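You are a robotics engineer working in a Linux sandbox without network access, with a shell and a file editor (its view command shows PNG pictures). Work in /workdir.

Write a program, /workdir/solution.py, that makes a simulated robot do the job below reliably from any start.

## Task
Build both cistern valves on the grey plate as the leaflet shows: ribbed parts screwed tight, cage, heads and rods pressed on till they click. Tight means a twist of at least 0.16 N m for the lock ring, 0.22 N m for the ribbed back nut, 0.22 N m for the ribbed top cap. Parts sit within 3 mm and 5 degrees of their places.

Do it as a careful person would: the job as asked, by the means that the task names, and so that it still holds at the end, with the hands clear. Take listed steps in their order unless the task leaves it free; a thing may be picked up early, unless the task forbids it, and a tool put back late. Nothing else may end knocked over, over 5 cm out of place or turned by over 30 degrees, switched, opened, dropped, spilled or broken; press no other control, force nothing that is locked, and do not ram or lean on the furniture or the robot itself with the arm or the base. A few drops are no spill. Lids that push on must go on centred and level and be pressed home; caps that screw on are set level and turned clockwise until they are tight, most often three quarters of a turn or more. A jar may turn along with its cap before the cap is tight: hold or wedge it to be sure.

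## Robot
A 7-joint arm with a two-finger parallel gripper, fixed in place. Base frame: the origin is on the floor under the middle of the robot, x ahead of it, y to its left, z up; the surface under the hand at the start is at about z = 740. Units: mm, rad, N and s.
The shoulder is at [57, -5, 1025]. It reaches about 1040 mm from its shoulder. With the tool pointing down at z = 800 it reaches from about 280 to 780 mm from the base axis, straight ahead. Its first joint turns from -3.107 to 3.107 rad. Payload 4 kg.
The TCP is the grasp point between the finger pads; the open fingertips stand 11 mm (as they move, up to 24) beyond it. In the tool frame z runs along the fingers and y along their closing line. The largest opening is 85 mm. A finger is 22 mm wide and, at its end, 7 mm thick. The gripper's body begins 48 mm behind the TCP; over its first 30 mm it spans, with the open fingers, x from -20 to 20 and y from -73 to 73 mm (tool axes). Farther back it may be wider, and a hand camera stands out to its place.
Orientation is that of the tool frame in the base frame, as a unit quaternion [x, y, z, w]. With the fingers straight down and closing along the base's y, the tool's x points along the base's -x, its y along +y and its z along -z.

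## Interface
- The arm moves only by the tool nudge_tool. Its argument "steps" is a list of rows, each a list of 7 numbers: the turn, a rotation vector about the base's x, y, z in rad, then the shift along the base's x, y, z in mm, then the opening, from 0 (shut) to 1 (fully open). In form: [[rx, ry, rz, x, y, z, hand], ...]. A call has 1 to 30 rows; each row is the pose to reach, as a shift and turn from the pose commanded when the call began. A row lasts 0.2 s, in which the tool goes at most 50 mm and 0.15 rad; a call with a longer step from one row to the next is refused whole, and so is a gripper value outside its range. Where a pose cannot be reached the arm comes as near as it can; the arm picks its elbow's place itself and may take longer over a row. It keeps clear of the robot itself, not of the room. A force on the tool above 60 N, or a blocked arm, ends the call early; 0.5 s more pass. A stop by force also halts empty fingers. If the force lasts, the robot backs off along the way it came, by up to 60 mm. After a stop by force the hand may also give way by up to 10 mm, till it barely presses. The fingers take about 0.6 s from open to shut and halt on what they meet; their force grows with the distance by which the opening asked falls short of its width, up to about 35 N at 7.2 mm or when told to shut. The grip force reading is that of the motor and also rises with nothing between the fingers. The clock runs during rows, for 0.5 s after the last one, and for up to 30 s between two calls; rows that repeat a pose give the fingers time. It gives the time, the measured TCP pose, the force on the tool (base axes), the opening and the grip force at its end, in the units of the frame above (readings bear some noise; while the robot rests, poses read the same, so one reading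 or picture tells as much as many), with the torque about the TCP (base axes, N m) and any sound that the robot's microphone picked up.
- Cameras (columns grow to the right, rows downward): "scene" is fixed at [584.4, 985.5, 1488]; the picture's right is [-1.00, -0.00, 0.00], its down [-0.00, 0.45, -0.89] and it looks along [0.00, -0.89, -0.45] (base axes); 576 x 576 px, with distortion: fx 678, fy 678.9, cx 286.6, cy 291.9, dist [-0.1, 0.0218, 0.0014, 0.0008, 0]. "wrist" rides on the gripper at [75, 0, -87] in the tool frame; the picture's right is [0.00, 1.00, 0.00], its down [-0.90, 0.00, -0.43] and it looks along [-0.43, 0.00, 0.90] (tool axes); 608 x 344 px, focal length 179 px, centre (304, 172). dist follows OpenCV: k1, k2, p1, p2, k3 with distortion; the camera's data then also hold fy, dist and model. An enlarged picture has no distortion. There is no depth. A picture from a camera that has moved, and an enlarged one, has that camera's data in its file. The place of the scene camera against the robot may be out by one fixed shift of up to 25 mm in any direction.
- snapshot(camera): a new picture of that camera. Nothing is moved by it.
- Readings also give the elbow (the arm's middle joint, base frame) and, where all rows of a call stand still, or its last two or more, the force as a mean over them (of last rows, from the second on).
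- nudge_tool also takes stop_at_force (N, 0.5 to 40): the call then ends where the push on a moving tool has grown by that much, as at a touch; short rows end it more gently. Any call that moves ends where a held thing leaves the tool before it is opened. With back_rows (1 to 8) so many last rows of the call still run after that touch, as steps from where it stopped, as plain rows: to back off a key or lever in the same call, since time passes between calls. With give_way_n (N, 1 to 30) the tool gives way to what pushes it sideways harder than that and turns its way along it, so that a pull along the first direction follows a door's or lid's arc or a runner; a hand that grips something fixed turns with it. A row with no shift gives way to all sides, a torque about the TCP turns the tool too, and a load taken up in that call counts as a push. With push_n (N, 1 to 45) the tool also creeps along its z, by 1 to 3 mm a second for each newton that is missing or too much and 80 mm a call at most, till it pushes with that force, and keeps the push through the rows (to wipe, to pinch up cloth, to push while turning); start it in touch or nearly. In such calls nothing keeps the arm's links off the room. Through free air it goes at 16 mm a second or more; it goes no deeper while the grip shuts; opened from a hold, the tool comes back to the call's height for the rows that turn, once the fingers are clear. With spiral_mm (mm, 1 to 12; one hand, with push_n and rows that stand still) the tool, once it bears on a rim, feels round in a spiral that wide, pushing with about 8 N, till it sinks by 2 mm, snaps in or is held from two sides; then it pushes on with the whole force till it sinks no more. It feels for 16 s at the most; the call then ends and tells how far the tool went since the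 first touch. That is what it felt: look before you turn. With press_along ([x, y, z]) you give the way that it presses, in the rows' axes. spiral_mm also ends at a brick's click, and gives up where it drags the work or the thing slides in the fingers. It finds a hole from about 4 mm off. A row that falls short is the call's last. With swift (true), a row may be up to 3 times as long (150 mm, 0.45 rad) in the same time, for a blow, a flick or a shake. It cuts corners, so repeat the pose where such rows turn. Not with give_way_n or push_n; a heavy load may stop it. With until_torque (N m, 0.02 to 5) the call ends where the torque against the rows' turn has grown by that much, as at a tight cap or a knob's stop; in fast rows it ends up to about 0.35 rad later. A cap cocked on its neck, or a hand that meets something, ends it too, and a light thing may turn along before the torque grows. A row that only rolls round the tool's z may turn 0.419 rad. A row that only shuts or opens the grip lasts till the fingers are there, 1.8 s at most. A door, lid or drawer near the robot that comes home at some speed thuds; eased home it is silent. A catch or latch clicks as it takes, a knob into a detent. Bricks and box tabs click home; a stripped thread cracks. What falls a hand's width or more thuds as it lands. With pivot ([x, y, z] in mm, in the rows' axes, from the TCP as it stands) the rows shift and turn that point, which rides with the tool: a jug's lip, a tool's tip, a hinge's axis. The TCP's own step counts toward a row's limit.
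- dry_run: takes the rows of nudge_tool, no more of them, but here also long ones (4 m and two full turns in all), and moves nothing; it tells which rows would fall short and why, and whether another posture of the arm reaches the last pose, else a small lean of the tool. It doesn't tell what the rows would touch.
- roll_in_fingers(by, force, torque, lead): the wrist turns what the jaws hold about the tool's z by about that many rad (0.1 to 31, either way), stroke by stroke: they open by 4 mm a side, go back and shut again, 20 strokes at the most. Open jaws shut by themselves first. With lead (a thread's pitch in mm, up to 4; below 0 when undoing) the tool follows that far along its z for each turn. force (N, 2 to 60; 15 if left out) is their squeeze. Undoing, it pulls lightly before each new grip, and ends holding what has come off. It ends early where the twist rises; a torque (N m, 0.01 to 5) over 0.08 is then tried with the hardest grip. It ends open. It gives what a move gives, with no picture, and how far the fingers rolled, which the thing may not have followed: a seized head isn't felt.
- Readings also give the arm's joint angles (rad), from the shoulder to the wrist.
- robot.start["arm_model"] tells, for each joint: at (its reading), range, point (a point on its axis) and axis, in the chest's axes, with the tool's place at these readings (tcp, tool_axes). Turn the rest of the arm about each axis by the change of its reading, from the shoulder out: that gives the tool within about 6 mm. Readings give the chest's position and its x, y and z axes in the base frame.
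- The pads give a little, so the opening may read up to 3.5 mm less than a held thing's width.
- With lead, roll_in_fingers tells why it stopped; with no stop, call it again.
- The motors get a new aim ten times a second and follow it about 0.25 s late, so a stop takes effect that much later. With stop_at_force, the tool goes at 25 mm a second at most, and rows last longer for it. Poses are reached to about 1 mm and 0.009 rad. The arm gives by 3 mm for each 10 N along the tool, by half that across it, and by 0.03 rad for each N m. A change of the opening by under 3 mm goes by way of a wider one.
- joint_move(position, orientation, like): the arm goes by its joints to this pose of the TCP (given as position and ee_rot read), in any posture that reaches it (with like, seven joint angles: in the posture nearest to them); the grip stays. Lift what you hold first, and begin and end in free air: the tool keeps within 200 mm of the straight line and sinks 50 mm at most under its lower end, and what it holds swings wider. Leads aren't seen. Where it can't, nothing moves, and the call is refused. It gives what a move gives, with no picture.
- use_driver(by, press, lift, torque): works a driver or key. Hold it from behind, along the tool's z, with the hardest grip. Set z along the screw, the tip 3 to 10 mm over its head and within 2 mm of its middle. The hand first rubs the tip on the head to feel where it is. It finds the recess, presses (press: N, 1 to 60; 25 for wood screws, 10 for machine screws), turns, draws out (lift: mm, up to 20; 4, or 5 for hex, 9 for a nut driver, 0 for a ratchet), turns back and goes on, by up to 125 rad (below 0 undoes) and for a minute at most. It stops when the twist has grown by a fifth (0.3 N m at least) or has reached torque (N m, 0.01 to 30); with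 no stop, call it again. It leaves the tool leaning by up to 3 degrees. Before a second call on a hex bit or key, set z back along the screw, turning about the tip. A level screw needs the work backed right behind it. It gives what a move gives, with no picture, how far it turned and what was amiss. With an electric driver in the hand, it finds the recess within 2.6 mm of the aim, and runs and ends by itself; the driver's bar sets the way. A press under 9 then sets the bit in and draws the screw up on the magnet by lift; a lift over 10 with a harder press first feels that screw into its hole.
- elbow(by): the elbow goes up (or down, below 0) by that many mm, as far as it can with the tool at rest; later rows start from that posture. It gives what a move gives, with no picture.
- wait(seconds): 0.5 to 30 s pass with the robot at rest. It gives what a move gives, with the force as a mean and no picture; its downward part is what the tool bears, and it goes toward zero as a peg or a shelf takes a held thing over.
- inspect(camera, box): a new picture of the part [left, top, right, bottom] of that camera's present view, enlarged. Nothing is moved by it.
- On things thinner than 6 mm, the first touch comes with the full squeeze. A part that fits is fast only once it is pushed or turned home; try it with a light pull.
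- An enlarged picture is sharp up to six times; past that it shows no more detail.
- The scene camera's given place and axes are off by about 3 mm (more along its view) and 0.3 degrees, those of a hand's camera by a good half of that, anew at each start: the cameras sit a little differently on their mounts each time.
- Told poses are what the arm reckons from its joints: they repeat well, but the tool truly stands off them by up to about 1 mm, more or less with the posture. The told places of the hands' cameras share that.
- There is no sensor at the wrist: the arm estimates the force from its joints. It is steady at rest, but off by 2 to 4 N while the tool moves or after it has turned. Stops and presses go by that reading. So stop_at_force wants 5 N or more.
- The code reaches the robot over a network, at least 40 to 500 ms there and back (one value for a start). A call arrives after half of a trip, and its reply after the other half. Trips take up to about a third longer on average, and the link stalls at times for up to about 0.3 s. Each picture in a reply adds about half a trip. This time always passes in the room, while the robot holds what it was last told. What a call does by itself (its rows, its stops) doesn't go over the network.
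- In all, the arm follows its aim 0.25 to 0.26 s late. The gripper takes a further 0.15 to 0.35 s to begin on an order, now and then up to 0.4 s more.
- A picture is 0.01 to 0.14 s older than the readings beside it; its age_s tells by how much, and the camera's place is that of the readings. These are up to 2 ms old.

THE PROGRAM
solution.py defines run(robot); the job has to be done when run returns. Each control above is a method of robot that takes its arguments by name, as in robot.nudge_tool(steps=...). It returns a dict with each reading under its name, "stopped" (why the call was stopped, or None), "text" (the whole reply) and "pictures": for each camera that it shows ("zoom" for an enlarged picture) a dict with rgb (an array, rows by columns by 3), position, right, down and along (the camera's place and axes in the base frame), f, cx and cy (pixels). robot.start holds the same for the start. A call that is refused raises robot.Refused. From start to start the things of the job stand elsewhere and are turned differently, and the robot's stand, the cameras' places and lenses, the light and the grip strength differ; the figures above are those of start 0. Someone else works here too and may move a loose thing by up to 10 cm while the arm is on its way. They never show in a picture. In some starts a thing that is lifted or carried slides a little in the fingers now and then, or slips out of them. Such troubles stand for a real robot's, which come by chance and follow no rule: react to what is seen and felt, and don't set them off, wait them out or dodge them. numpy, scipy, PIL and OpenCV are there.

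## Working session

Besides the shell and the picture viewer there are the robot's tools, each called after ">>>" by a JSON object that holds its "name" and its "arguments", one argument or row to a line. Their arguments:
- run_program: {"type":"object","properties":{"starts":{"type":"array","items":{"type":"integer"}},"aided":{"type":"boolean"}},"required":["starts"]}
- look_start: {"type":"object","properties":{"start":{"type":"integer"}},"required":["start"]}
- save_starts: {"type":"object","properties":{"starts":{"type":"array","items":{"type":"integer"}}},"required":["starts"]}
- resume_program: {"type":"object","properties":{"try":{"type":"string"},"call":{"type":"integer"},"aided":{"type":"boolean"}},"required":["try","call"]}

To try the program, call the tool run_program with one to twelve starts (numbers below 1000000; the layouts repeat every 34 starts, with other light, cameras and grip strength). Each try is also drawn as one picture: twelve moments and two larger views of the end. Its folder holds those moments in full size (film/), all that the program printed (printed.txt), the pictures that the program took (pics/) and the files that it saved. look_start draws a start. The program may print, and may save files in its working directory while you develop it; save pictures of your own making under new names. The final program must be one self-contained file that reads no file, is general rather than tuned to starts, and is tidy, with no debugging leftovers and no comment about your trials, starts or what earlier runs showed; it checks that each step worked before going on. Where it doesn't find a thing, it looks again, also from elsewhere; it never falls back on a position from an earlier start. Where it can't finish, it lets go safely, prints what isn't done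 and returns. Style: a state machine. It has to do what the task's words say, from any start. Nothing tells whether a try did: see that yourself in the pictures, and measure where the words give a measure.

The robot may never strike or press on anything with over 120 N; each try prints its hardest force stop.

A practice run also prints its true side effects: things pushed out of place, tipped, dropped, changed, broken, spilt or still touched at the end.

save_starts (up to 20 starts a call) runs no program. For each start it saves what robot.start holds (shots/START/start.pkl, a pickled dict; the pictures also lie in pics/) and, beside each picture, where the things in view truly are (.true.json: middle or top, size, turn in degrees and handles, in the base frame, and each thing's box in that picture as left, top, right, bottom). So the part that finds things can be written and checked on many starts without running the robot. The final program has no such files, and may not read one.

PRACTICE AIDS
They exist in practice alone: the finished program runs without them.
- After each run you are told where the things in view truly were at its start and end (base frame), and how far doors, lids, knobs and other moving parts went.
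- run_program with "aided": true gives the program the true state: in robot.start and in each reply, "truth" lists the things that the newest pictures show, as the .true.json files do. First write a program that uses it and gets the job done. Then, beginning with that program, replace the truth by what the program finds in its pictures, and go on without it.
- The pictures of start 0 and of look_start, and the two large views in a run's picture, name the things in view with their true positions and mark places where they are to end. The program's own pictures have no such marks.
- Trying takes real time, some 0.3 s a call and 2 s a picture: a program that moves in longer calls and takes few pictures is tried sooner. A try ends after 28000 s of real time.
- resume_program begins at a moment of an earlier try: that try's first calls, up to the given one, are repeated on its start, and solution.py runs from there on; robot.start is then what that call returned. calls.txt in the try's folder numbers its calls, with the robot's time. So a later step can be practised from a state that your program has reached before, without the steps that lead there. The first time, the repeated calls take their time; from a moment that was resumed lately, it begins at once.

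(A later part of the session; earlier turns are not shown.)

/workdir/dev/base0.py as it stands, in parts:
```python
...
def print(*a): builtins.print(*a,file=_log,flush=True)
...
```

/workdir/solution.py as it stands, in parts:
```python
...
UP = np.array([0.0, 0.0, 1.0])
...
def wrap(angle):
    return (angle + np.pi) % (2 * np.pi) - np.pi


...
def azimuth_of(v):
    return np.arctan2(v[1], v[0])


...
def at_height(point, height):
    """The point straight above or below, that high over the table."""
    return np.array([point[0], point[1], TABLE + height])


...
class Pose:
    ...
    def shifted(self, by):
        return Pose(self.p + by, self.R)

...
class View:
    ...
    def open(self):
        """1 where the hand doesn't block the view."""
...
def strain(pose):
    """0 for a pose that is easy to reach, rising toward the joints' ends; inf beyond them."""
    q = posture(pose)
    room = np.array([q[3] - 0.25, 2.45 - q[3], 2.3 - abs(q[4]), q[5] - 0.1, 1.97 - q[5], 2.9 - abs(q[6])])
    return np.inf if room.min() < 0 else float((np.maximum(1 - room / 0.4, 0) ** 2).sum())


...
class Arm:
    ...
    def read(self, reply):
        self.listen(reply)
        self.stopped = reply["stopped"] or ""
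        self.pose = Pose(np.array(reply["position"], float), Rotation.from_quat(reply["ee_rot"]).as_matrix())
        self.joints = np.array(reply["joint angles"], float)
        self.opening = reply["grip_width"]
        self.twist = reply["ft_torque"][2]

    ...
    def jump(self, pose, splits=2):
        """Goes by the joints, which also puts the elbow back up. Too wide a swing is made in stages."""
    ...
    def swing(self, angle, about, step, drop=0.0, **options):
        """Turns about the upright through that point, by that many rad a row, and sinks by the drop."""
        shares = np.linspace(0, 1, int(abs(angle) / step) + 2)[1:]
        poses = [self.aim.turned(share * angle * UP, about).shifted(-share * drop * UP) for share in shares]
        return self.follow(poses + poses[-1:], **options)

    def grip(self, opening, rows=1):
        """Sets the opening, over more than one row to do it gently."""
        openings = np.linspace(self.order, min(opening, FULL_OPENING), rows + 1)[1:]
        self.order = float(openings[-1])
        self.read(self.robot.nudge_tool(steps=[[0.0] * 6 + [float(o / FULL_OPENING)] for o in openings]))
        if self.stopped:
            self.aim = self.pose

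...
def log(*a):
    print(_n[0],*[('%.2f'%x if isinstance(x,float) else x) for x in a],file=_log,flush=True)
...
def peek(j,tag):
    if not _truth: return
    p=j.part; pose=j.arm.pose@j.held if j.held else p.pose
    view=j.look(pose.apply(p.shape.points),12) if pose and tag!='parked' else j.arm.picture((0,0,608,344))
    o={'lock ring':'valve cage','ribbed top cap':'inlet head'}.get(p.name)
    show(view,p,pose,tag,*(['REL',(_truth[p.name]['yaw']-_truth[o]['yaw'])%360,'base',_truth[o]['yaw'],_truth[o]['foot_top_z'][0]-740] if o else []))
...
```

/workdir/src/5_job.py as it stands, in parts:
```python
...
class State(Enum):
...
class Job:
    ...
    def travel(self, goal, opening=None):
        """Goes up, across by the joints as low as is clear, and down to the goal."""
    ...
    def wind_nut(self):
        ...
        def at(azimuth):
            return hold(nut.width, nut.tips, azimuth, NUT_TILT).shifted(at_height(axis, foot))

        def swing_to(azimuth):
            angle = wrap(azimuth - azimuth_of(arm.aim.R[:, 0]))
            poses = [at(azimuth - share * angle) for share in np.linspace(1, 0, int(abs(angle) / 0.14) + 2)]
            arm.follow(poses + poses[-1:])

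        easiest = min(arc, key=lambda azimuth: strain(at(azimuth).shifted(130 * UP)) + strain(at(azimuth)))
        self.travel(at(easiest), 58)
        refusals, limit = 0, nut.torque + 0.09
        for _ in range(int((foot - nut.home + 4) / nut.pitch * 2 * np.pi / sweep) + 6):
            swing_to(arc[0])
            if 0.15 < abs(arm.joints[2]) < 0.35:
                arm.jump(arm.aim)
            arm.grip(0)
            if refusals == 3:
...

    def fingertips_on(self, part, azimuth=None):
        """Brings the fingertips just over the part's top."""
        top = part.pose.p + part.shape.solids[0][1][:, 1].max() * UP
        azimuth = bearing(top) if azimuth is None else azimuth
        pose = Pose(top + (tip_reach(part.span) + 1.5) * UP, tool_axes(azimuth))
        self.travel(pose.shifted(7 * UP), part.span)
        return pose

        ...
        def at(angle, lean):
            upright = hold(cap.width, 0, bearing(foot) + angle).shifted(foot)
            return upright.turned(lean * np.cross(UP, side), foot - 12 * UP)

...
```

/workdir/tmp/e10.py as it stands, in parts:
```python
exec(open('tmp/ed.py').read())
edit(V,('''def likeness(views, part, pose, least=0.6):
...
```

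```bash
cd /workdir && python3 - <<'EOF'
exec(open('tmp/ed.py').read())
s=open(J).read()
a=s.index("        easiest = min(arc, key=lambda azimuth")
b=s.index("    def fingertips_on(")
new='''        def take_hold():
            swing_to(arc[0])
            if 0.15 < abs(arm.joints[2]) < 0.35:
                arm.jump(arm.aim)
            arm.grip(0)

        easiest = min(arc, key=lambda azimuth: strain(at(azimuth).shifted(130 * UP)) + strain(at(azimuth)))
        self.travel(at(easiest), 58)
        refusals, limit = 0, nut.torque + 0.09
        for _ in range(int((foot - nut.home + 4) / nut.pitch * 2 * np.pi / sweep) + 12):
            take_hold()
            drop = min(sweep * nut.pitch / (2 * np.pi), foot - nut.home)
            free = arm.swing(-sweep, axis, 0.14, drop, until_torque=limit + (0.09 if drop > 0 else 0))
            turned = wrap(arc[0] - azimuth_of(arm.aim.R[:, 0]))
            if free:
                refusals = max(refusals - 1, 0)
            elif turned < 0.8 and foot < nut.home + 1:
                refusals += 1
            foot = max(foot - turned * nut.pitch / (2 * np.pi), nut.home)
            arm.grip(58)
            log("stroke", turned, foot, refusals)
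            if foot < nut.home + .1: peek(self, "wound")  #dev
            if refusals == 3:
                take_hold()
                arm.swing(-min(sweep, 0.7), axis, 0.05)
                arm.grip(58)
                print(f"The {nut.name} took a twist of over {limit:.2f} N m.")
                break
        swing_to(easiest)
        peek(self, "wound")  #dev
        nut.pose = Pose(at_height(axis, foot))
        return State.CHECK if refusals == 3 else State.WIND_NUT

'''
open(J,'w').write(s[:a]+new+s[b:])
EOF
./build.sh && diff src_042/5_job.py src/5_job.py; awk 'length>120' solution.py; rm -rf src_045; cp -r src src_045; ls runs | sed 's/.*start//' | sort -n | uniq | tr '\n' ' '
```

```text
451,454c451
<         easiest = min(arc, key=lambda azimuth: strain(at(azimuth).shifted(130 * UP)) + strain(at(azimuth)))
<         self.travel(at(easiest), 58)
<         refusals, limit = 0, nut.torque + 0.09
<         for _ in range(int((foot - nut.home + 4) / nut.pitch * 2 * np.pi / sweep) + 6):
---
>         def take_hold():
459,462c456,461
<             if refusals == 3:
<                 arm.swing(-min(sweep, 0.7), axis, 0.05)
<                 print(f"The {nut.name} took a twist of over {limit:.2f} N m.")
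<                 break
---
> 
>         easiest = min(arc, key=lambda azimuth: strain(at(azimuth).shifted(130 * UP)) + strain(at(azimuth)))
>         self.travel(at(easiest), 58)
>         refusals, limit = 0, nut.torque + 0.09
>         for _ in range(int((foot - nut.home + 4) / nut.pitch * 2 * np.pi / sweep) + 12):
>             take_hold()
466c465,468
<             refusals += not free and turned < 0.8 and foot < nut.home + 1
---
>             if free:
>                 refusals = max(refusals - 1, 0)
>             elif turned < 0.8 and foot < nut.home + 1:
>                 refusals += 1
471c473,478
<         arm.grip(58)
---
>             if refusals == 3:
>                 take_hold()
>                 arm.swing(-min(sweep, 0.7), axis, 0.05)
>                 arm.grip(58)
>                 print(f"The {nut.name} took a twist of over {limit:.2f} N m.")
>                 break
0 1 2 3 4 5 6 7 8 9 10 11 12 13 14 15 16 17 18 19 20 21 22 23 24 25 26 27 28 29 30 31 32 33 35 38 40 41 42 45 47 49 53 68 69 70 71 72 73 74 75 76 77 78 79 80 81 82 83 84 85 86 87 104 108 109 120 
```

>>> {"name": "run_program", "arguments": {
  "starts": [1051,2060,3089,4108,5133,6130,7166,8181]
}}

```text
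start 1051: the program ran to its end; ended at 1603 s after 674 calls; force stops 0; side effects: none; picture: runs/045_start1051/film.png
truly, at the start (base frame, mm): flush seal middle [310.0, 351.0, 747.0], turned -126.0 degrees; overflow pipe middle [360.0, 200.0, 807.0], turned 170.0 degrees; weight ring middle [552.0, 264.0, 746.0], turned 100.0 degrees; yellow float middle [402.0, 269.0, 758.0], turned -100.0 degrees; rubber washer middle [384.0, -15.0, 744.0], turned -117.0 degrees; blue float middle [616.0, 16.0, 764.0], turned -148.0 degrees; inlet filter middle [406.0, 72.0, 758.0], turned 85.0 degrees; diaphragm plug middle [453.0, -180.0, 751.0], turned 80.0 degrees; valve cage middle [519.0, 439.0, 796.0], turned 72.0 degrees; lock ring middle [406.0, 433.0, 749.0], turned -84.0 degrees; rod head middle [529.0, 573.0, 758.0], turned 79.0 degrees; green push rod middle [361.0, -67.0, 768.0], turned -36.0 degrees; orange push rod middle [688.0, 75.0, 768.0], turned 62.0 degrees; ribbed back nut middle [548.0, -319.0, 748.0], turned -28.0 degrees; inlet head middle [396.0, -122.0, 764.0], turned -122.0 degrees; ribbed top cap middle [333.0, -377.0, 748.0], turned 113.0 degrees
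truly, at the end (base frame, mm): overflow pipe middle [499.0, 150.0, 843.0], turned 116.0 degrees; weight ring middle [499.0, 151.0, 786.0], turned 57.0 degrees; yellow float middle [499.0, 150.0, 810.0], turned -161.0 degrees; rubber washer middle [499.0, 45.0, 764.0], turned -139.0 degrees; blue float middle [501.0, 45.0, 809.0], turned -142.0 degrees; diaphragm plug middle [500.0, 44.0, 907.0], turned 152.0 degrees; valve cage middle [500.0, 150.0, 820.0], turned 68.0 degrees; lock ring middle [500.0, 150.0, 870.0], turned -96.0 degrees; rod head middle [499.0, 150.0, 915.0], turned -90.0 degrees; green push rod middle [499.0, 164.0, 949.0], turned -6.0 degrees; orange push rod middle [499.0, 136.0, 949.0], turned -3.0 degrees; ribbed back nut middle [500.0, 45.0, 777.0], turned -13.0 degrees; inlet head middle [500.0, 45.0, 882.0], turned -55.0 degrees; ribbed top cap middle [500.0, 44.0, 900.0], turned -161.0 degrees
The ribbed back nut took a twist of over 0.31 N m.
The lock ring took a twist of 0.46 N m.
The ribbed top cap took a twist of 0.74 N m.
Both valves are built.

start 2060: the program ran to its end; ended at 1962 s after 739 calls; force stops 0; side effects: none; picture: runs/045_start2060/film.png
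truly, at the start (base frame, mm): flush seal middle [578.0, -101.0, 747.0], turned 150.0 degrees; overflow pipe middle [693.0, -327.0, 807.0], turned -155.0 degrees; weight ring middle [642.0, -49.0, 746.0], turned -52.0 degrees; yellow float middle [686.0, 50.0, 758.0], turned -148.0 degrees; rubber washer middle [256.0, -313.0, 744.0], turned 109.0 degrees; blue float middle [350.0, -429.0, 764.0], turned 30.0 degrees; inlet filter middle [265.0, -672.0, 758.0], turned 17.0 degrees; diaphragm plug middle [127.0, -532.0, 751.0], turned -141.0 degrees; valve cage middle [635.0, -418.0, 796.0], turned -78.0 degrees; lock ring middle [824.0, -112.0, 749.0], turned -83.0 degrees; rod head middle [429.0, -203.0, 758.0], turned -166.0 degrees; green push rod middle [214.0, -481.0, 768.0], turned 90.0 degrees; orange push rod middle [299.0, -571.0, 768.0], turned 45.0 degrees; ribbed back nut middle [338.0, -248.0, 748.0], turned -9.0 degrees; inlet head middle [249.0, -591.0, 764.0], turned 172.0 degrees; ribbed top cap middle [366.0, -330.0, 748.0], turned -159.0 degrees
truly, at the end (base frame, mm): overflow pipe middle [565.0, -283.0, 843.0], turned -171.0 degrees; weight ring middle [565.0, -283.0, 786.0], turned -85.0 degrees; yellow float middle [565.0, -283.0, 810.0], turned 169.0 degrees; rubber washer middle [491.0, -357.0, 764.0], turned 130.0 degrees; blue float middle [491.0, -358.0, 809.0], turned 47.0 degrees; diaphragm plug middle [490.0, -357.0, 907.0], turned -133.0 degrees; valve cage middle [566.0, -283.0, 820.0], turned 6.0 degrees; lock ring middle [566.0, -283.0, 870.0], turned -28.0 degrees; rod head middle [565.0, -283.0, 915.0], turned -135.0 degrees; green push rod middle [575.0, -273.0, 949.0], turned 132.0 degrees; orange push rod middle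 [555.0, -293.0, 949.0], turned 157.0 degrees; ribbed back nut middle [491.0, -357.0, 777.0], turned -24.0 degrees; inlet head middle [491.0, -357.0, 882.0], turned -138.0 degrees; ribbed top cap middle [490.0, -357.0, 901.0], turned -13.0 degrees
The ribbed back nut took a twist of over 0.31 N m.
The lock ring took a twist of 0.22 N m.
The lock ring took a twist of 0.35 N m.
The ribbed top cap has slipped out of the fingers.
The ribbed top cap lies tipped over.
The ribbed top cap took a twist of 0.72 N m.
The ribbed top cap took a twist of 0.33 N m.
Both valves are built.

start 3089: the program ran to its end; ended at 1639 s after 700 calls; force stops 0; side effects: none; picture: runs/045_start3089/film.png
truly, at the start (base frame, mm): flush seal middle [396.0, 252.0, 747.0], turned 54.0 degrees; overflow pipe middle [413.0, 335.0, 807.0], turned 141.0 degrees; weight ring middle [462.0, 580.0, 746.0], turned 70.0 degrees; yellow float middle [369.0, 673.0, 758.0], turned 117.0 degrees; rubber washer middle [580.0, 41.0, 744.0], turned 68.0 degrees; blue float middle [430.0, 177.0, 764.0], turned -160.0 degrees; inlet filter middle [724.0, 9.0, 758.0], turned -134.0 degrees; diaphragm plug middle [736.0, 61.0, 751.0], turned 51.0 degrees; valve cage middle [553.0, 477.0, 796.0], turned 41.0 degrees; lock ring middle [147.0, 538.0, 749.0], turned 2.0 degrees; rod head middle [385.0, 475.0, 758.0], turned 48.0 degrees; green push rod middle [743.0, 209.0, 768.0], turned -99.0 degrees; orange push rod middle [765.0, 282.0, 768.0], turned 36.0 degrees; ribbed back nut middle [876.0, -1.0, 748.0], turned 1.0 degrees; inlet head middle [591.0, -35.0, 764.0], turned -111.0 degrees; ribbed top cap middle [714.0, 128.0, 748.0], turned 42.0 degrees
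truly, at the end (base frame, mm): overflow pipe middle [530.0, 318.0, 843.0], turned 119.0 degrees; weight ring middle [530.0, 317.0, 786.0], turned 37.0 degrees; yellow float middle [529.0, 317.0, 810.0], turned 79.0 degrees; rubber washer middle [604.0, 244.0, 764.0], turned 130.0 degrees; blue float middle [605.0, 244.0, 809.0], turned -165.0 degrees; diaphragm plug middle [604.0, 243.0, 907.0], turned 8.0 degrees; valve cage middle [530.0, 318.0, 820.0], turned 4.0 degrees; lock ring middle [530.0, 318.0, 870.0], turned 1.0 degrees; rod head middle [530.0, 318.0, 915.0], turned -45.0 degrees; green push rod middle [520.0, 327.0, 949.0], turned -101.0 degrees; orange push rod middle [540.0, 308.0, 949.0], turned -65.0 degrees; ribbed back nut middle [605.0, 244.0, 777.0], turned 30.0 degrees; inlet head middle [604.0, 244.0, 882.0], turned -155.0 degrees; ribbed top cap middle [604.0, 243.0, 901.0], turned -45.0 degrees
The ribbed back nut took a twist of over 0.31 N m.
The lock ring took a twist of 0.00 N m.
The lock ring took a twist of 0.24 N m.
The lock ring took a twist of 0.20 N m.
The ribbed top cap took a twist of 0.94 N m.
Both valves are built.

start 4108: the program ran to its end; ended at 1930 s after 811 calls; force stops 0; side effects: none; picture: runs/045_start4108/film.png
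truly, at the start (base frame, mm): flush seal middle [561.0, -66.0, 747.0], turned 167.0 degrees; overflow pipe middle [522.0, -336.0, 807.0], turned -148.0 degrees; weight ring middle [418.0, -24.0, 746.0], turned -144.0 degrees; yellow float middle [361.0, -351.0, 758.0], turned -13.0 degrees; rubber washer middle [168.0, -505.0, 744.0], turned 117.0 degrees; blue float middle [187.0, -347.0, 764.0], turned -89.0 degrees; inlet filter middle [497.0, -403.0, 758.0], turned 14.0 degrees; diaphragm plug middle [407.0, -413.0, 751.0], turned -39.0 degrees; valve cage middle [720.0, -37.0, 796.0], turned -18.0 degrees; lock ring middle [868.0, 19.0, 749.0], turned 47.0 degrees; rod head middle [638.0, -188.0, 758.0], turned 111.0 degrees; green push rod middle [183.0, -573.0, 768.0], turned -171.0 degrees; orange push rod middle [94.0, -563.0, 768.0], turned 126.0 degrees; ribbed back nut middle [261.0, -475.0, 748.0], turned 62.0 degrees; inlet head middle [402.0, -143.0, 764.0], turned 100.0 degrees; ribbed top cap middle [57.0, -472.0, 748.0], turned 44.0 degrees
truly, at the end (base frame, mm): overflow pipe middle [495.0, -212.0, 843.0], turned -151.0 degrees; weight ring middle [494.0, -212.0, 786.0], turned -165.0 degrees; yellow float middle [494.0, -212.0, 810.0], turned 69.0 degrees; rubber washer middle [421.0, -286.0, 764.0], turned 141.0 degrees; blue float middle [421.0, -287.0, 809.0], turned -56.0 degrees; diaphragm plug middle [420.0, -287.0, 907.0], turned 20.0 degrees; valve cage middle [495.0, -212.0, 820.0], turned -83.0 degrees; lock ring middle [495.0, -212.0, 870.0], turned -50.0 degrees; rod head middle [495.0, -212.0, 915.0], turned -135.0 degrees; green push rod middle [505.0, -202.0, 949.0], turned -114.0 degrees; orange push rod middle [485.0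, -222.0, 949.0], turned -106.0 degrees; ribbed back nut middle [421.0, -286.0, 777.0], turned 38.0 degrees; inlet head middle [420.0, -287.0, 882.0], turned 131.0 degrees; ribbed top cap middle [420.0, -287.0, 901.0], turned 119.0 degrees
The ribbed back nut took a twist of over 0.31 N m.
The weight ring has slipped out of the fingers.
The weight ring has slipped out of the fingers.
The lock ring took a twist of 0.50 N m.
The ribbed top cap took a twist of 0.15 N m.
The ribbed top cap took a twist of -0.10 N m.
The ribbed top cap took a twist of 0.38 N m.
The ribbed top cap took a twist of 0.65 N m.
Both valves are built.

start 5133: the program ran to its end; ended at 1598 s after 682 calls; force stops 0; side effects: none; picture: runs/045_start5133/film.png
truly, at the start (base frame, mm): flush seal middle [690.0, -111.0, 747.0], turned -28.0 degrees; overflow pipe middle [960.0, 10.0, 807.0], turned -162.0 degrees; weight ring middle [790.0, -57.0, 746.0], turned -71.0 degrees; yellow float middle [685.0, 90.0, 758.0], turned -87.0 degrees; rubber washer middle [328.0, -462.0, 744.0], turned -15.0 degrees; blue float middle [645.0, -392.0, 764.0], turned 103.0 degrees; inlet filter middle [486.0, -390.0, 758.0], turned -127.0 degrees; diaphragm plug middle [229.0, -519.0, 751.0], turned -72.0 degrees; valve cage middle [843.0, -227.0, 796.0], turned 71.0 degrees; lock ring middle [580.0, -96.0, 749.0], turned -94.0 degrees; rod head middle [816.0, 63.0, 758.0], turned -153.0 degrees; green push rod middle [444.0, -431.0, 768.0], turned 117.0 degrees; orange push rod middle [477.0, -348.0, 768.0], turned -132.0 degrees; ribbed back nut middle [599.0, -486.0, 748.0], turned 86.0 degrees; inlet head middle [288.0, -305.0, 764.0], turned -38.0 degrees; ribbed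 top cap middle [266.0, -393.0, 748.0], turned -103.0 degrees
truly, at the end (base frame, mm): overflow pipe middle [636.0, -212.0, 843.0], turned -154.0 degrees; weight ring middle [636.0, -213.0, 786.0], turned -94.0 degrees; yellow float middle [636.0, -213.0, 810.0], turned -120.0 degrees; blue float middle [563.0, -287.0, 809.0], turned 105.0 degrees; diaphragm plug middle [561.0, -287.0, 907.0], turned 173.0 degrees; valve cage middle [636.0, -212.0, 820.0], turned 115.0 degrees; lock ring middle [636.0, -212.0, 870.0], turned -40.0 degrees; rod head middle [636.0, -212.0, 915.0], turned -135.0 degrees; green push rod middle [646.0, -203.0, 949.0], turned 150.0 degrees; orange push rod middle [626.0, -222.0, 949.0], turned -67.0 degrees; ribbed back nut middle [562.0, -286.0, 777.0], turned 53.0 degrees; inlet head middle [562.0, -287.0, 882.0], turned -167.0 degrees; ribbed top cap middle [562.0, -287.0, 900.0], turned 109.0 degrees
The ribbed back nut took a twist of over 0.31 N m.
The lock ring took a twist of 0.13 N m.
The lock ring took a twist of 0.36 N m.
The ribbed top cap took a twist of 0.85 N m.
Both valves are built.

start 6130: the program ran to its end; ended at 1922 s after 766 calls; force stops 0; side effects: none; picture: runs/045_start6130/film.png
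truly, at the start (base frame, mm): flush seal middle [682.0, -249.0, 747.0], turned -30.0 degrees; overflow pipe middle [336.0, -172.0, 807.0], turned -72.0 degrees; weight ring middle [585.0, -7.0, 746.0], turned -30.0 degrees; yellow float middle [671.0, 125.0, 758.0], turned -114.0 degrees; rubber washer middle [426.0, -458.0, 744.0], turned 63.0 degrees; blue float middle [171.0, -425.0, 764.0], turned 105.0 degrees; inlet filter middle [387.0, -565.0, 758.0], turned 144.0 degrees; diaphragm plug middle [243.0, -390.0, 751.0], turned 7.0 degrees; valve cage middle [833.0, 3.0, 796.0], turned 78.0 degrees; lock ring middle [530.0, -110.0, 749.0], turned 96.0 degrees; rod head middle [637.0, -161.0, 758.0], turned 174.0 degrees; green push rod middle [640.0, -388.0, 768.0], turned -168.0 degrees; orange push rod middle [316.0, -487.0, 758.0], turned 12.0 degrees; ribbed back nut middle [532.0, -448.0, 748.0], turned -171.0 degrees; inlet head middle [571.0, -376.0, 764.0], turned -161.0 degrees; ribbed top cap middle [105.0, -508.0, 748.0], turned -126.0 degrees
truly, at the end (base frame, mm): overflow pipe middle [531.0, -248.0, 843.0], turned -74.0 degrees; weight ring middle [530.0, -247.0, 786.0], turned -63.0 degrees; yellow float middle [530.0, -248.0, 810.0], turned -154.0 degrees; rubber washer middle [456.0, -321.0, 764.0], turned 62.0 degrees; blue float middle [456.0, -322.0, 809.0], turned 138.0 degrees; diaphragm plug middle [456.0, -321.0, 906.0], turned -134.0 degrees; valve cage middle [530.0, -248.0, 820.0], turned 140.0 degrees; lock ring middle [530.0, -248.0, 870.0], turned 175.0 degrees; rod head middle [531.0, -248.0, 915.0], turned -135.0 degrees; green push rod middle [540.0, -238.0, 949.0], turned 73.0 degrees; orange push rod middle [521.0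, -258.0, 949.0], turned 128.0 degrees; ribbed back nut middle [456.0, -322.0, 777.0], turned -147.0 degrees; inlet head middle [456.0, -322.0, 882.0], turned 38.0 degrees; ribbed top cap middle [456.0, -322.0, 900.0], turned 96.0 degrees
The orange push rod lies tipped over.
The rubber washer has slipped out of the fingers.
The ribbed back nut took a twist of over 0.31 N m.
The lock ring took a twist of 0.39 N m.
The ribbed top cap took a twist of 0.42 N m.
The ribbed top cap took a twist of 0.14 N m.
The ribbed top cap took a twist of 0.62 N m.
Both valves are built.

start 7166: the program ran to its end; ended at 2197 s after 856 calls; force stops 0; side effects: none; picture: runs/045_start7166/film.png
truly, at the start (base frame, mm): flush seal middle [726.0, -123.0, 747.0], turned 45.0 degrees; overflow pipe middle [761.0, -16.0, 807.0], turned 141.0 degrees; weight ring middle [533.0, 10.0, 746.0], turned -135.0 degrees; yellow float middle [421.0, -198.0, 758.0], turned 64.0 degrees; rubber washer middle [460.0, -455.0, 744.0], turned 111.0 degrees; blue float middle [59.0, -515.0, 764.0], turned 67.0 degrees; inlet filter middle [512.0, -477.0, 758.0], turned 71.0 degrees; diaphragm plug middle [335.0, -394.0, 751.0], turned -84.0 degrees; valve cage middle [678.0, 127.0, 796.0], turned 173.0 degrees; lock ring middle [682.0, -199.0, 749.0], turned 67.0 degrees; rod head middle [908.0, -25.0, 758.0], turned 117.0 degrees; green push rod middle [250.0, -227.0, 768.0], turned -67.0 degrees; orange push rod middle [608.0, -358.0, 768.0], turned 79.0 degrees; ribbed back nut middle [238.0, -425.0, 748.0], turned 6.0 degrees; inlet head middle [143.0, -401.0, 764.0], turned 10.0 degrees; ribbed top cap middle [335.0, -298.0, 748.0], turned -174.0 degrees
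truly, at the end (base frame, mm): overflow pipe middle [530.0, -247.0, 843.0], turned 103.0 degrees; weight ring middle [531.0, -248.0, 786.0], turned 169.0 degrees; yellow float middle [531.0, -247.0, 810.0], turned 62.0 degrees; rubber washer middle [456.0, -321.0, 764.0], turned 121.0 degrees; blue float middle [457.0, -321.0, 809.0], turned 115.0 degrees; diaphragm plug middle [456.0, -322.0, 906.0], turned -128.0 degrees; valve cage middle [530.0, -248.0, 820.0], turned -154.0 degrees; lock ring middle [530.0, -248.0, 870.0], turned 131.0 degrees; rod head middle [530.0, -247.0, 915.0], turned -136.0 degrees; green push rod middle [540.0, -237.0, 949.0], turned -42.0 degrees; orange push rod middle [520.0, -257.0, 949.0], turned 142.0 degrees; ribbed back nut middle [456.0, -322.0, 777.0], turned 8.0 degrees; inlet head middle [456.0, -322.0, 882.0], turned -5.0 degrees; ribbed top cap middle [456.0, -322.0, 900.0], turned 121.0 degrees
The flush seal has slipped out of the fingers.
The ribbed back nut took a twist of over 0.31 N m.
The lock ring took a twist of 0.09 N m.
The lock ring took a twist of 0.32 N m.
The ribbed top cap took a twist of 0.45 N m.
The ribbed top cap took a twist of 0.17 N m.
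The ribbed top cap took a twist of 0.14 N m.
The ribbed top cap took a twist of 0.51 N m.
The rod head has slipped out of the fingers.
Both valves are built.

start 8181: the program ran to its end; ended at 2094 s after 897 calls; force stops 0; side effects: none; picture: runs/045_start8181/film.png
truly, at the start (base frame, mm): overflow pipe middle [434.0, 511.0, 807.0], turned 101.0 degrees; weight ring middle [34.0, 553.0, 746.0], turned 64.0 degrees; yellow float middle [276.0, 450.0, 758.0], turned -125.0 degrees; rubber washer middle [281.0, 323.0, 744.0], turned -157.0 degrees; blue float middle [311.0, 227.0, 764.0], turned 114.0 degrees; inlet filter middle [573.0, 334.0, 758.0], turned 25.0 degrees; diaphragm plug middle [532.0, -18.0, 751.0], turned -112.0 degrees; valve cage middle [150.0, 441.0, 796.0], turned -32.0 degrees; lock ring middle [218.0, 556.0, 749.0], turned 136.0 degrees; rod head middle [344.0, 612.0, 758.0], turned -174.0 degrees; green push rod middle [773.0, 141.0, 768.0], turned -97.0 degrees; orange push rod middle [563.0, 138.0, 768.0], turned 0.0 degrees; ribbed back nut middle [408.0, 149.0, 748.0], turned -12.0 degrees; inlet head middle [815.0, 72.0, 764.0], turned 86.0 degrees; ribbed top cap middle [714.0, -17.0, 748.0], turned 170.0 degrees
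truly, at the end (base frame, mm): overflow pipe middle [389.0, 389.0, 843.0], turned 97.0 degrees; weight ring middle [389.0, 389.0, 786.0], turned 13.0 degrees; yellow float middle [389.0, 389.0, 810.0], turned -132.0 degrees; rubber washer middle [464.0, 315.0, 764.0], turned -177.0 degrees; blue float middle [463.0, 315.0, 809.0], turned 109.0 degrees; diaphragm plug middle [462.0, 314.0, 907.0], turned -17.0 degrees; valve cage middle [389.0, 389.0, 820.0], turned 34.0 degrees; lock ring middle [389.0, 389.0, 870.0], turned 92.0 degrees; rod head middle [389.0, 389.0, 915.0], turned -43.0 degrees; green push rod middle [379.0, 398.0, 949.0], turned -83.0 degrees; orange push rod middle [400.0, 379.0, 949.0], turned 123.0 degrees; ribbed back nut middle [463.0, 315.0, 777.0], turned 94.0 degrees; inlet head middle [463.0, 314.0, 882.0], turned -174.0 degrees; ribbed top cap middle [463.0, 314.0, 900.0], turned -121.0 degrees
The ribbed back nut has slipped out of the fingers.
The ribbed back nut took a twist of over 0.31 N m.
The weight ring has slipped out of the fingers.
The lock ring has slipped out of the fingers.
The lock ring lies tipped over.
The lock ring took a twist of 0.35 N m.
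The ribbed top cap took a twist of 0.48 N m.
The ribbed top cap took a twist of 1.06 N m.
Both valves are built.
```

```bash
cd /workdir && ls && md5sum solution.py && wc solution.py && python -c "import ast;ast.parse(open('solution.py').read());print('ok')"
```

```text
__pycache__
build.sh
dev
pics
runs
shots
solution.py
src
src_027
src_029
src_031
src_035
src_037
src_038
src_040
src_042
src_045
src_old
start0
tmp
540ed3c06291412bc09e338cc12b2079  solution.py
 1929 11020 92509 solution.py
ok
```

>>> {"name": "run_program", "arguments": {
  "starts": [9001,9524,10012,11039,12345,13577]
}}

```text
start 9001: the program ran to its end; ended at 1842 s after 756 calls; force stops 0; side effects: none; picture: runs/046_start9001/film.png
truly, at the start (base frame, mm): flush seal middle [642.0, -157.0, 747.0], turned -36.0 degrees; overflow pipe middle [488.0, -55.0, 807.0], turned 109.0 degrees; weight ring middle [773.0, 40.0, 746.0], turned -21.0 degrees; yellow float middle [426.0, -112.0, 758.0], turned -170.0 degrees; rubber washer middle [171.0, -508.0, 744.0], turned 97.0 degrees; blue float middle [587.0, -254.0, 764.0], turned 149.0 degrees; inlet filter middle [285.0, -628.0, 758.0], turned 180.0 degrees; diaphragm plug middle [203.0, -461.0, 751.0], turned -36.0 degrees; valve cage middle [674.0, 100.0, 796.0], turned 125.0 degrees; lock ring middle [602.0, 23.0, 749.0], turned 115.0 degrees; rod head middle [380.0, -50.0, 758.0], turned 142.0 degrees; green push rod middle [333.0, -224.0, 768.0], turned 21.0 degrees; orange push rod middle [262.0, -462.0, 768.0], turned 54.0 degrees; ribbed back nut middle [134.0, -448.0, 748.0], turned -46.0 degrees; inlet head middle [102.0, -600.0, 764.0], turned -62.0 degrees; ribbed top cap middle [218.0, -373.0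, 748.0], turned 44.0 degrees
truly, at the end (base frame, mm): overflow pipe middle [495.0, -212.0, 843.0], turned 68.0 degrees; weight ring middle [494.0, -211.0, 786.0], turned -73.0 degrees; yellow float middle [494.0, -212.0, 810.0], turned 147.0 degrees; rubber washer middle [421.0, -286.0, 764.0], turned 145.0 degrees; blue float middle [420.0, -287.0, 809.0], turned 95.0 degrees; diaphragm plug middle [421.0, -287.0, 906.0], turned 158.0 degrees; valve cage middle [495.0, -212.0, 820.0], turned 77.0 degrees; lock ring middle [495.0, -212.0, 870.0], turned -55.0 degrees; rod head middle [495.0, -212.0, 915.0], turned -137.0 degrees; green push rod middle [505.0, -202.0, 949.0], turned 65.0 degrees; orange push rod middle [485.0, -222.0, 949.0], turned 162.0 degrees; ribbed back nut middle [421.0, -286.0, 777.0], turned -23.0 degrees; inlet head middle [421.0, -287.0, 882.0], turned 173.0 degrees; ribbed top cap middle [421.0, -287.0, 900.0], turned -132.0 degrees; leaflet middle [634.0, -434.0, 873.0], turned -136.0 degrees
The ribbed back nut took a twist of over 0.31 N m.
The lock ring has slipped out of the fingers.
The lock ring lies tipped over.
The lock ring has slipped out of the fingers.
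The lock ring took a twist of 0.35 N m.
The ribbed top cap took a twist of 0.20 N m.
The ribbed top cap took a twist of 0.84 N m.
Both valves are built.

start 9524: the program ran to its end; ended at 1916 s after 800 calls; force stops 0; side effects: none; picture: runs/046_start9524/film.png
truly, at the start (base frame, mm): flush seal middle [692.0, -86.0, 747.0], turned 115.0 degrees; overflow pipe middle [536.0, -427.0, 807.0], turned -172.0 degrees; weight ring middle [357.0, -151.0, 746.0], turned -86.0 degrees; yellow float middle [425.0, -533.0, 758.0], turned 62.0 degrees; rubber washer middle [188.0, -582.0, 744.0], turned 113.0 degrees; blue float middle [104.0, -400.0, 764.0], turned -116.0 degrees; inlet filter middle [179.0, -783.0, 758.0], turned 35.0 degrees; diaphragm plug middle [323.0, -309.0, 751.0], turned 29.0 degrees; valve cage middle [497.0, -269.0, 796.0], turned 55.0 degrees; lock ring middle [402.0, -245.0, 749.0], turned -151.0 degrees; rod head middle [527.0, -162.0, 758.0], turned -113.0 degrees; green push rod middle [150.0, -638.0, 768.0], turned -139.0 degrees; orange push rod middle [7.0, -498.0, 768.0], turned -18.0 degrees; ribbed back nut middle [203.0, -340.0, 748.0], turned 5.0 degrees; inlet head middle [255.0, -496.0, 764.0], turned 9.0 degrees; ribbed top cap middle [306.0, -579.0, 748.0], turned 58.0 degrees
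truly, at the end (base frame, mm): overflow pipe middle [388.0, -389.0, 843.0], turned 163.0 degrees; yellow float middle [388.0, -389.0, 810.0], turned 45.0 degrees; blue float middle [315.0, -464.0, 809.0], turned -92.0 degrees; diaphragm plug middle [315.0, -463.0, 906.0], turned 90.0 degrees; valve cage middle [389.0, -389.0, 820.0], turned 157.0 degrees; lock ring middle [389.0, -389.0, 870.0], turned -48.0 degrees; rod head middle [388.0, -389.0, 915.0], turned -135.0 degrees; green push rod middle [398.0, -380.0, 949.0], turned -106.0 degrees; orange push rod middle [378.0, -399.0, 949.0], turned -52.0 degrees; inlet head middle [315.0, -463.0, 882.0], turned 82.0 degrees; ribbed top cap middle [315.0, -463.0, 900.0], turned 170.0 degrees
The ribbed back nut took a twist of over 0.31 N m.
The lock ring took a twist of 0.38 N m.
The ribbed top cap took a twist of 0.41 N m.
The ribbed top cap took a twist of 0.35 N m.
The ribbed top cap took a twist of 0.60 N m.
Both valves are built.

start 10012: the program ran to its end; ended at 2029 s after 846 calls; force stops 0; side effects: none; picture: runs/046_start10012/film.png
truly, at the start (base frame, mm): flush seal middle [710.0, -291.0, 747.0], turned -106.0 degrees; overflow pipe middle [751.0, -48.0, 807.0], turned -153.0 degrees; weight ring middle [878.0, -67.0, 746.0], turned 115.0 degrees; yellow float middle [692.0, 66.0, 758.0], turned -147.0 degrees; rubber washer middle [318.0, -220.0, 744.0], turned 58.0 degrees; blue float middle [446.0, -121.0, 764.0], turned 50.0 degrees; inlet filter middle [583.0, -320.0, 758.0], turned 152.0 degrees; diaphragm plug middle [559.0, -456.0, 751.0], turned 87.0 degrees; valve cage middle [784.0, -204.0, 796.0], turned 40.0 degrees; lock ring middle [662.0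, -150.0, 749.0], turned -11.0 degrees; rod head middle [506.0, -68.0, 758.0], turned -89.0 degrees; green push rod middle [525.0, -142.0, 768.0], turned 88.0 degrees; orange push rod middle [361.0, -355.0, 768.0], turned -91.0 degrees; ribbed back nut middle [254.0, -413.0, 748.0], turned -81.0 degrees; inlet head middle [177.0, -479.0, 764.0], turned 143.0 degrees; ribbed top cap middle [247.0, -617.0, 748.0], turned 29.0 degrees
truly, at the end (base frame, mm): overflow pipe middle [565.0, -213.0, 843.0], turned 148.0 degrees; yellow float middle [565.0, -213.0, 810.0], turned 141.0 degrees; blue float middle [492.0, -287.0, 809.0], turned 36.0 degrees; diaphragm plug middle [491.0, -287.0, 907.0], turned 161.0 degrees; valve cage middle [566.0, -212.0, 820.0], turned 142.0 degrees; lock ring middle [566.0, -212.0, 870.0], turned 144.0 degrees; rod head middle [565.0, -213.0, 915.0], turned -135.0 degrees; green push rod middle [575.0, -203.0, 949.0], turned 81.0 degrees; orange push rod middle [555.0, -223.0, 949.0], turned 7.0 degrees; ribbed back nut middle [491.0, -286.0, 777.0], turned -82.0 degrees; inlet head middle [491.0, -287.0, 882.0], turned 45.0 degrees; ribbed top cap middle [491.0, -287.0, 900.0], turned -98.0 degrees
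The ribbed back nut took a twist of over 0.31 N m.
The lock ring has slipped out of the fingers.
The lock ring took a twist of 0.30 N m.
The ribbed top cap took a twist of 0.19 N m.
The ribbed top cap took a twist of 0.25 N m.
The ribbed top cap took a twist of 0.35 N m.
The ribbed top cap took a twist of 0.34 N m.
The ribbed top cap took a twist of 0.11 N m.
The ribbed top cap took a twist of 0.72 N m.
Both valves are built.

start 11039: the program ran to its end; ended at 1907 s after 686 calls; force stops 0; side effects: none; picture: runs/046_start11039/film.png
truly, at the start (base frame, mm): flush seal middle [437.0, -110.0, 747.0], turned 75.0 degrees; overflow pipe middle [725.0, -303.0, 807.0], turned -66.0 degrees; weight ring middle [698.0, -139.0, 746.0], turned -59.0 degrees; yellow float middle [399.0, -191.0, 758.0], turned 133.0 degrees; rubber washer middle [297.0, -253.0, 744.0], turned -156.0 degrees; blue float middle [535.0, -443.0, 764.0], turned 120.0 degrees; inlet filter middle [393.0, -384.0, 758.0], turned 163.0 degrees; diaphragm plug middle [333.0, -342.0, 751.0], turned -153.0 degrees; valve cage middle [814.0, -52.0, 796.0], turned -2.0 degrees; lock ring middle [610.0, -385.0, 749.0], turned -63.0 degrees; rod head middle [721.0, 68.0, 758.0], turned 45.0 degrees; green push rod middle [108.0, -471.0, 768.0], turned 130.0 degrees; orange push rod middle [298.0, -648.0, 768.0], turned 109.0 degrees; ribbed back nut middle [255.0, -548.0, 748.0], turned 153.0 degrees; inlet head middle [340.0, -424.0, 764.0], turned 140.0 degrees; ribbed top cap middle [125.0, -394.0, 748.0], turned -48.0 degrees
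truly, at the end (base frame, mm): overflow pipe middle [531.0, -248.0, 843.0], turned -76.0 degrees; weight ring middle [531.0, -248.0, 786.0], turned -73.0 degrees; yellow float middle [530.0, -248.0, 810.0], turned 131.0 degrees; rubber washer middle [456.0, -323.0, 764.0], turned -147.0 degrees; blue float middle [456.0, -322.0, 809.0], turned 121.0 degrees; diaphragm plug middle [455.0, -323.0, 907.0], turned -36.0 degrees; valve cage middle [530.0, -248.0, 820.0], turned 31.0 degrees; lock ring middle [530.0, -248.0, 870.0], turned 2.0 degrees; rod head middle [531.0, -248.0, 915.0], turned -135.0 degrees; green push rod middle [541.0, -238.0, 949.0], turned -173.0 degrees; orange push rod middle [521.0, -258.0, 949.0], turned -114.0 degrees; ribbed back nut middle [456.0, -322.0, 777.0], turned 165.0 degrees; inlet head middle [456.0, -322.0, 882.0], turned -94.0 degrees; ribbed top cap middle [455.0, -322.0, 900.0], turned 80.0 degrees
The ribbed back nut took a twist of over 0.31 N m.
The lock ring took a twist of 0.17 N m.
The lock ring took a twist of 0.18 N m.
The lock ring took a twist of 0.29 N m.
The ribbed top cap took a twist of -0.04 N m.
The ribbed top cap took a twist of 0.95 N m.
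Both valves are built.

start 12345: the program ran to its end; ended at 1793 s after 674 calls; force stops 0; side effects: none; picture: runs/046_start12345/film.png
truly, at the start (base frame, mm): flush seal middle [735.0, -250.0, 747.0], turned 143.0 degrees; overflow pipe middle [718.0, -104.0, 807.0], turned -121.0 degrees; weight ring middle [405.0, -111.0, 746.0], turned 91.0 degrees; yellow float middle [541.0, -14.0, 758.0], turned 1.0 degrees; rubber washer middle [460.0, -177.0, 744.0], turned 167.0 degrees; blue float middle [492.0, -91.0, 764.0], turned 52.0 degrees; inlet filter middle [358.0, -217.0, 758.0], turned -105.0 degrees; diaphragm plug middle [307.0, -180.0, 751.0], turned 71.0 degrees; valve cage middle [824.0, -57.0, 796.0], turned 126.0 degrees; lock ring middle [699.0, 104.0, 749.0], turned 22.0 degrees; rod head middle [853.0, 64.0, 758.0], turned -70.0 degrees; green push rod middle [649.0, -243.0, 768.0], turned -92.0 degrees; orange push rod middle [407.0, -337.0, 768.0], turned -62.0 degrees; ribbed back nut middle [310.0, -285.0, 748.0], turned -89.0 degrees; inlet head middle [373.0, -417.0, 764.0], turned -3.0 degrees; ribbed top cap middle [238.0, -602.0, 748.0], turned -151.0 degrees
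truly, at the end (base frame, mm): overflow pipe middle [601.0, -177.0, 843.0], turned 180.0 degrees; weight ring middle [601.0, -177.0, 786.0], turned 36.0 degrees; yellow float middle [600.0, -178.0, 810.0], turned -76.0 degrees; blue float middle [527.0, -252.0, 809.0], turned 38.0 degrees; diaphragm plug middle [526.0, -251.0, 907.0], turned 61.0 degrees; valve cage middle [601.0, -177.0, 820.0], turned 176.0 degrees; lock ring middle [601.0, -177.0, 870.0], turned 49.0 degrees; rod head middle [601.0, -177.0, 915.0], turned -136.0 degrees; green push rod middle [611.0, -167.0, 949.0], turned 173.0 degrees; orange push rod middle [591.0, -187.0, 949.0], turned 27.0 degrees; ribbed back nut middle [527.0, -251.0, 777.0], turned -77.0 degrees; inlet head middle [527.0, -251.0, 882.0], turned 7.0 degrees; ribbed top cap middle [526.0, -251.0, 900.0], turned -146.0 degrees
The ribbed back nut took a twist of over 0.31 N m.
The lock ring took a twist of 0.12 N m.
The lock ring took a twist of 0.25 N m.
The lock ring took a twist of 0.28 N m.
The ribbed top cap took a twist of 0.69 N m.
The ribbed top cap took a twist of 1.12 N m.
Both valves are built.

start 13577: the program ran to its end; ended at 2128 s after 775 calls; force stops 0; side effects: none; picture: runs/046_start13577/film.png
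truly, at the start (base frame, mm): flush seal middle [703.0, -248.0, 747.0], turned -130.0 degrees; overflow pipe middle [600.0, -270.0, 807.0], turned 95.0 degrees; weight ring middle [655.0, -338.0, 746.0], turned -135.0 degrees; yellow float middle [369.0, -480.0, 758.0], turned -16.0 degrees; rubber washer middle [579.0, -577.0, 744.0], turned -163.0 degrees; blue float middle [277.0, -614.0, 764.0], turned -133.0 degrees; inlet filter middle [444.0, -556.0, 758.0], turned 0.0 degrees; diaphragm plug middle [248.0, -493.0, 751.0], turned -167.0 degrees; valve cage middle [664.0, -48.0, 796.0], turned 113.0 degrees; lock ring middle [583.0, -136.0, 749.0], turned -31.0 degrees; rod head middle [784.0, -36.0, 758.0], turned 98.0 degrees; green push rod middle [441.0, -700.0, 768.0], turned 104.0 degrees; orange push rod middle [296.0, -454.0, 768.0], turned 29.0 degrees; ribbed back nut middle [425.0, -303.0, 748.0], turned -129.0 degrees; inlet head middle [173.0, -695.0, 764.0], turned -109.0 degrees; ribbed top cap middle [352.0, -375.0, 748.0], turned 155.0 degrees
truly, at the end (base frame, mm): overflow pipe middle [565.0, -354.0, 843.0], turned 84.0 degrees; weight ring middle [565.0, -354.0, 786.0], turned -178.0 degrees; yellow float middle [565.0, -354.0, 810.0], turned 2.0 degrees; blue float middle [492.0, -428.0, 809.0], turned -109.0 degrees; diaphragm plug middle [490.0, -427.0, 907.0], turned -149.0 degrees; valve cage middle [566.0, -354.0, 820.0], turned 170.0 degrees; lock ring middle [566.0, -354.0, 870.0], turned 40.0 degrees; rod head middle [565.0, -354.0, 915.0], turned -135.0 degrees; green push rod middle [575.0, -344.0, 949.0], turned 129.0 degrees; orange push rod middle [555.0, -364.0, 949.0], turned 134.0 degrees; ribbed back nut middle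 [491.0, -428.0, 777.0], turned -153.0 degrees; inlet head middle [491.0, -428.0, 882.0], turned -108.0 degrees; ribbed top cap middle [491.0, -428.0, 901.0], turned 113.0 degrees
The ribbed back nut took a twist of over 0.31 N m.
The lock ring took a twist of 0.41 N m.
The ribbed top cap took a twist of 0.11 N m.
The ribbed top cap took a twist of 0.75 N m.
The rod head has slipped out of the fingers.
Both valves are built.
```

View /workdir/runs/046_start9524/film.png

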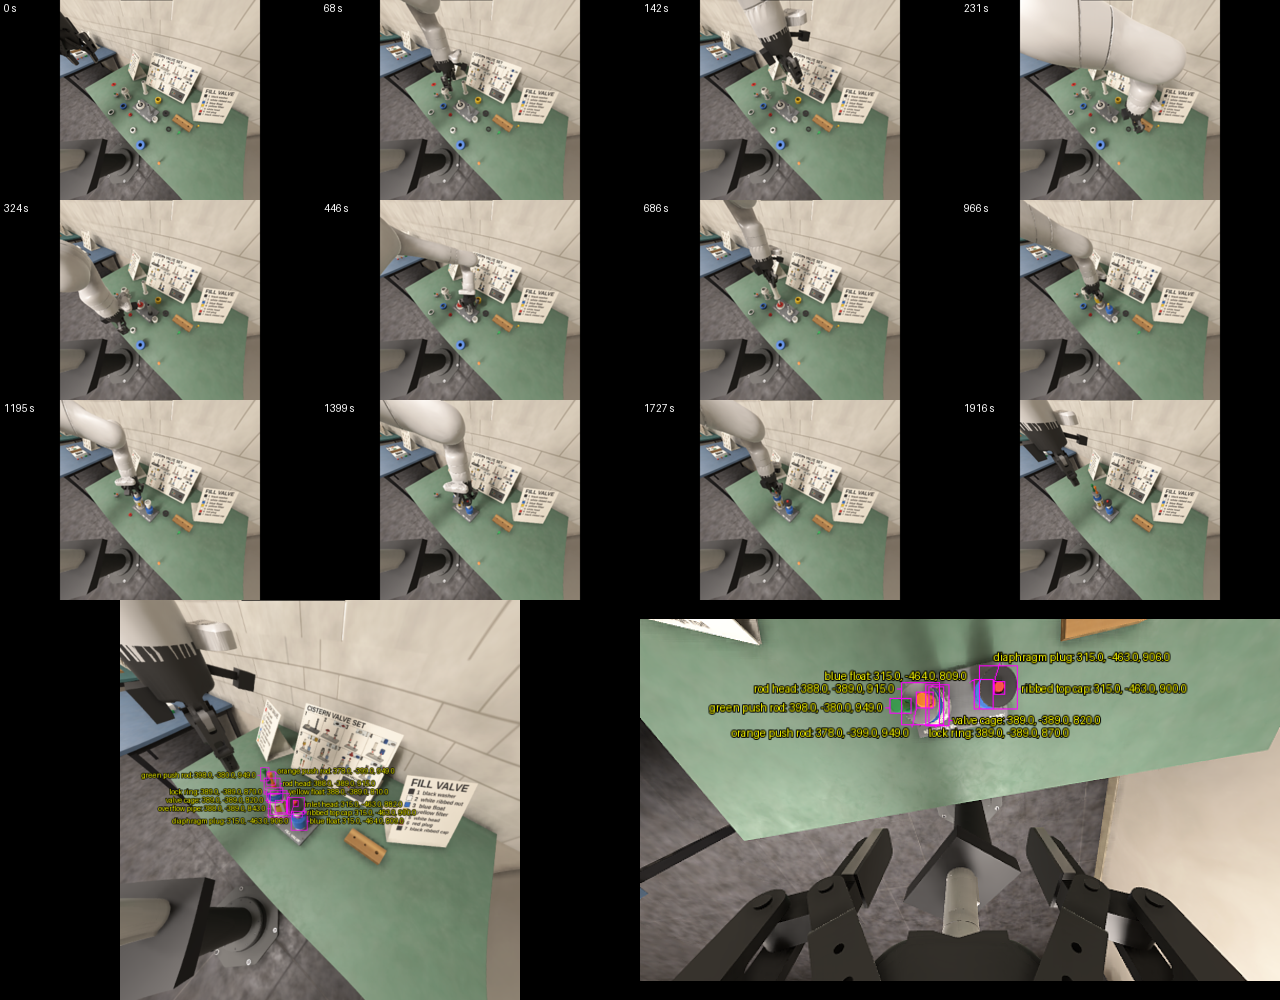

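```bash
cd /workdir && ls runs/046_start9524 runs/046_start9524/film && ls runs/046_start9524/pics | wc -l && for d in runs/045_* runs/046_*; do echo "== $d"; grep -c slipped $d/printed.txt; grep -v twist $d/printed.txt; done; md5sum solution.py
```

```text
runs/046_start9524:
calls.txt
film
film.png
pics
printed.txt
solution.py

runs/046_start9524/film:
00_0s.png
01_68s.png
02_142s.png
03_231s.png
04_324s.png
05_446s.png
06_686s.png
07_966s.png
08_1195s.png
09_1399s.png
10_1727s.png
11_1916s.png
290
== runs/045_start1051
0
Both valves are built.
== runs/045_start2060
1
The ribbed top cap has slipped out of the fingers.
The ribbed top cap lies tipped over.
Both valves are built.
== runs/045_start3089
0
Both valves are built.
== runs/045_start4108
2
The weight ring has slipped out of the fingers.
The weight ring has slipped out of the fingers.
Both valves are built.
== runs/045_start5133
0
Both valves are built.
== runs/045_start6130
1
The orange push rod lies tipped over.
The rubber washer has slipped out of the fingers.
Both valves are built.
== runs/045_start7166
2
The flush seal has slipped out of the fingers.
The rod head has slipped out of the fingers.
Both valves are built.
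== runs/045_start8181
3
The ribbed back nut has slipped out of the fingers.
The weight ring has slipped out of the fingers.
The lock ring has slipped out of the fingers.
The lock ring lies tipped over.
Both valves are built.
== runs/046_start10012
1
The lock ring has slipped out of the fingers.
Both valves are built.
== runs/046_start11039
0
Both valves are built.
== runs/046_start12345
0
Both valves are built.
== runs/046_start13577
1
The rod head has slipped out of the fingers.
Both valves are built.
== runs/046_start9001
2
The lock ring has slipped out of the fingers.
The lock ring lies tipped over.
The lock ring has slipped out of the fingers.
Both valves are built.
== runs/046_start9524
0
Both valves are built.
540ed3c06291412bc09e338cc12b2079  solution.py
```

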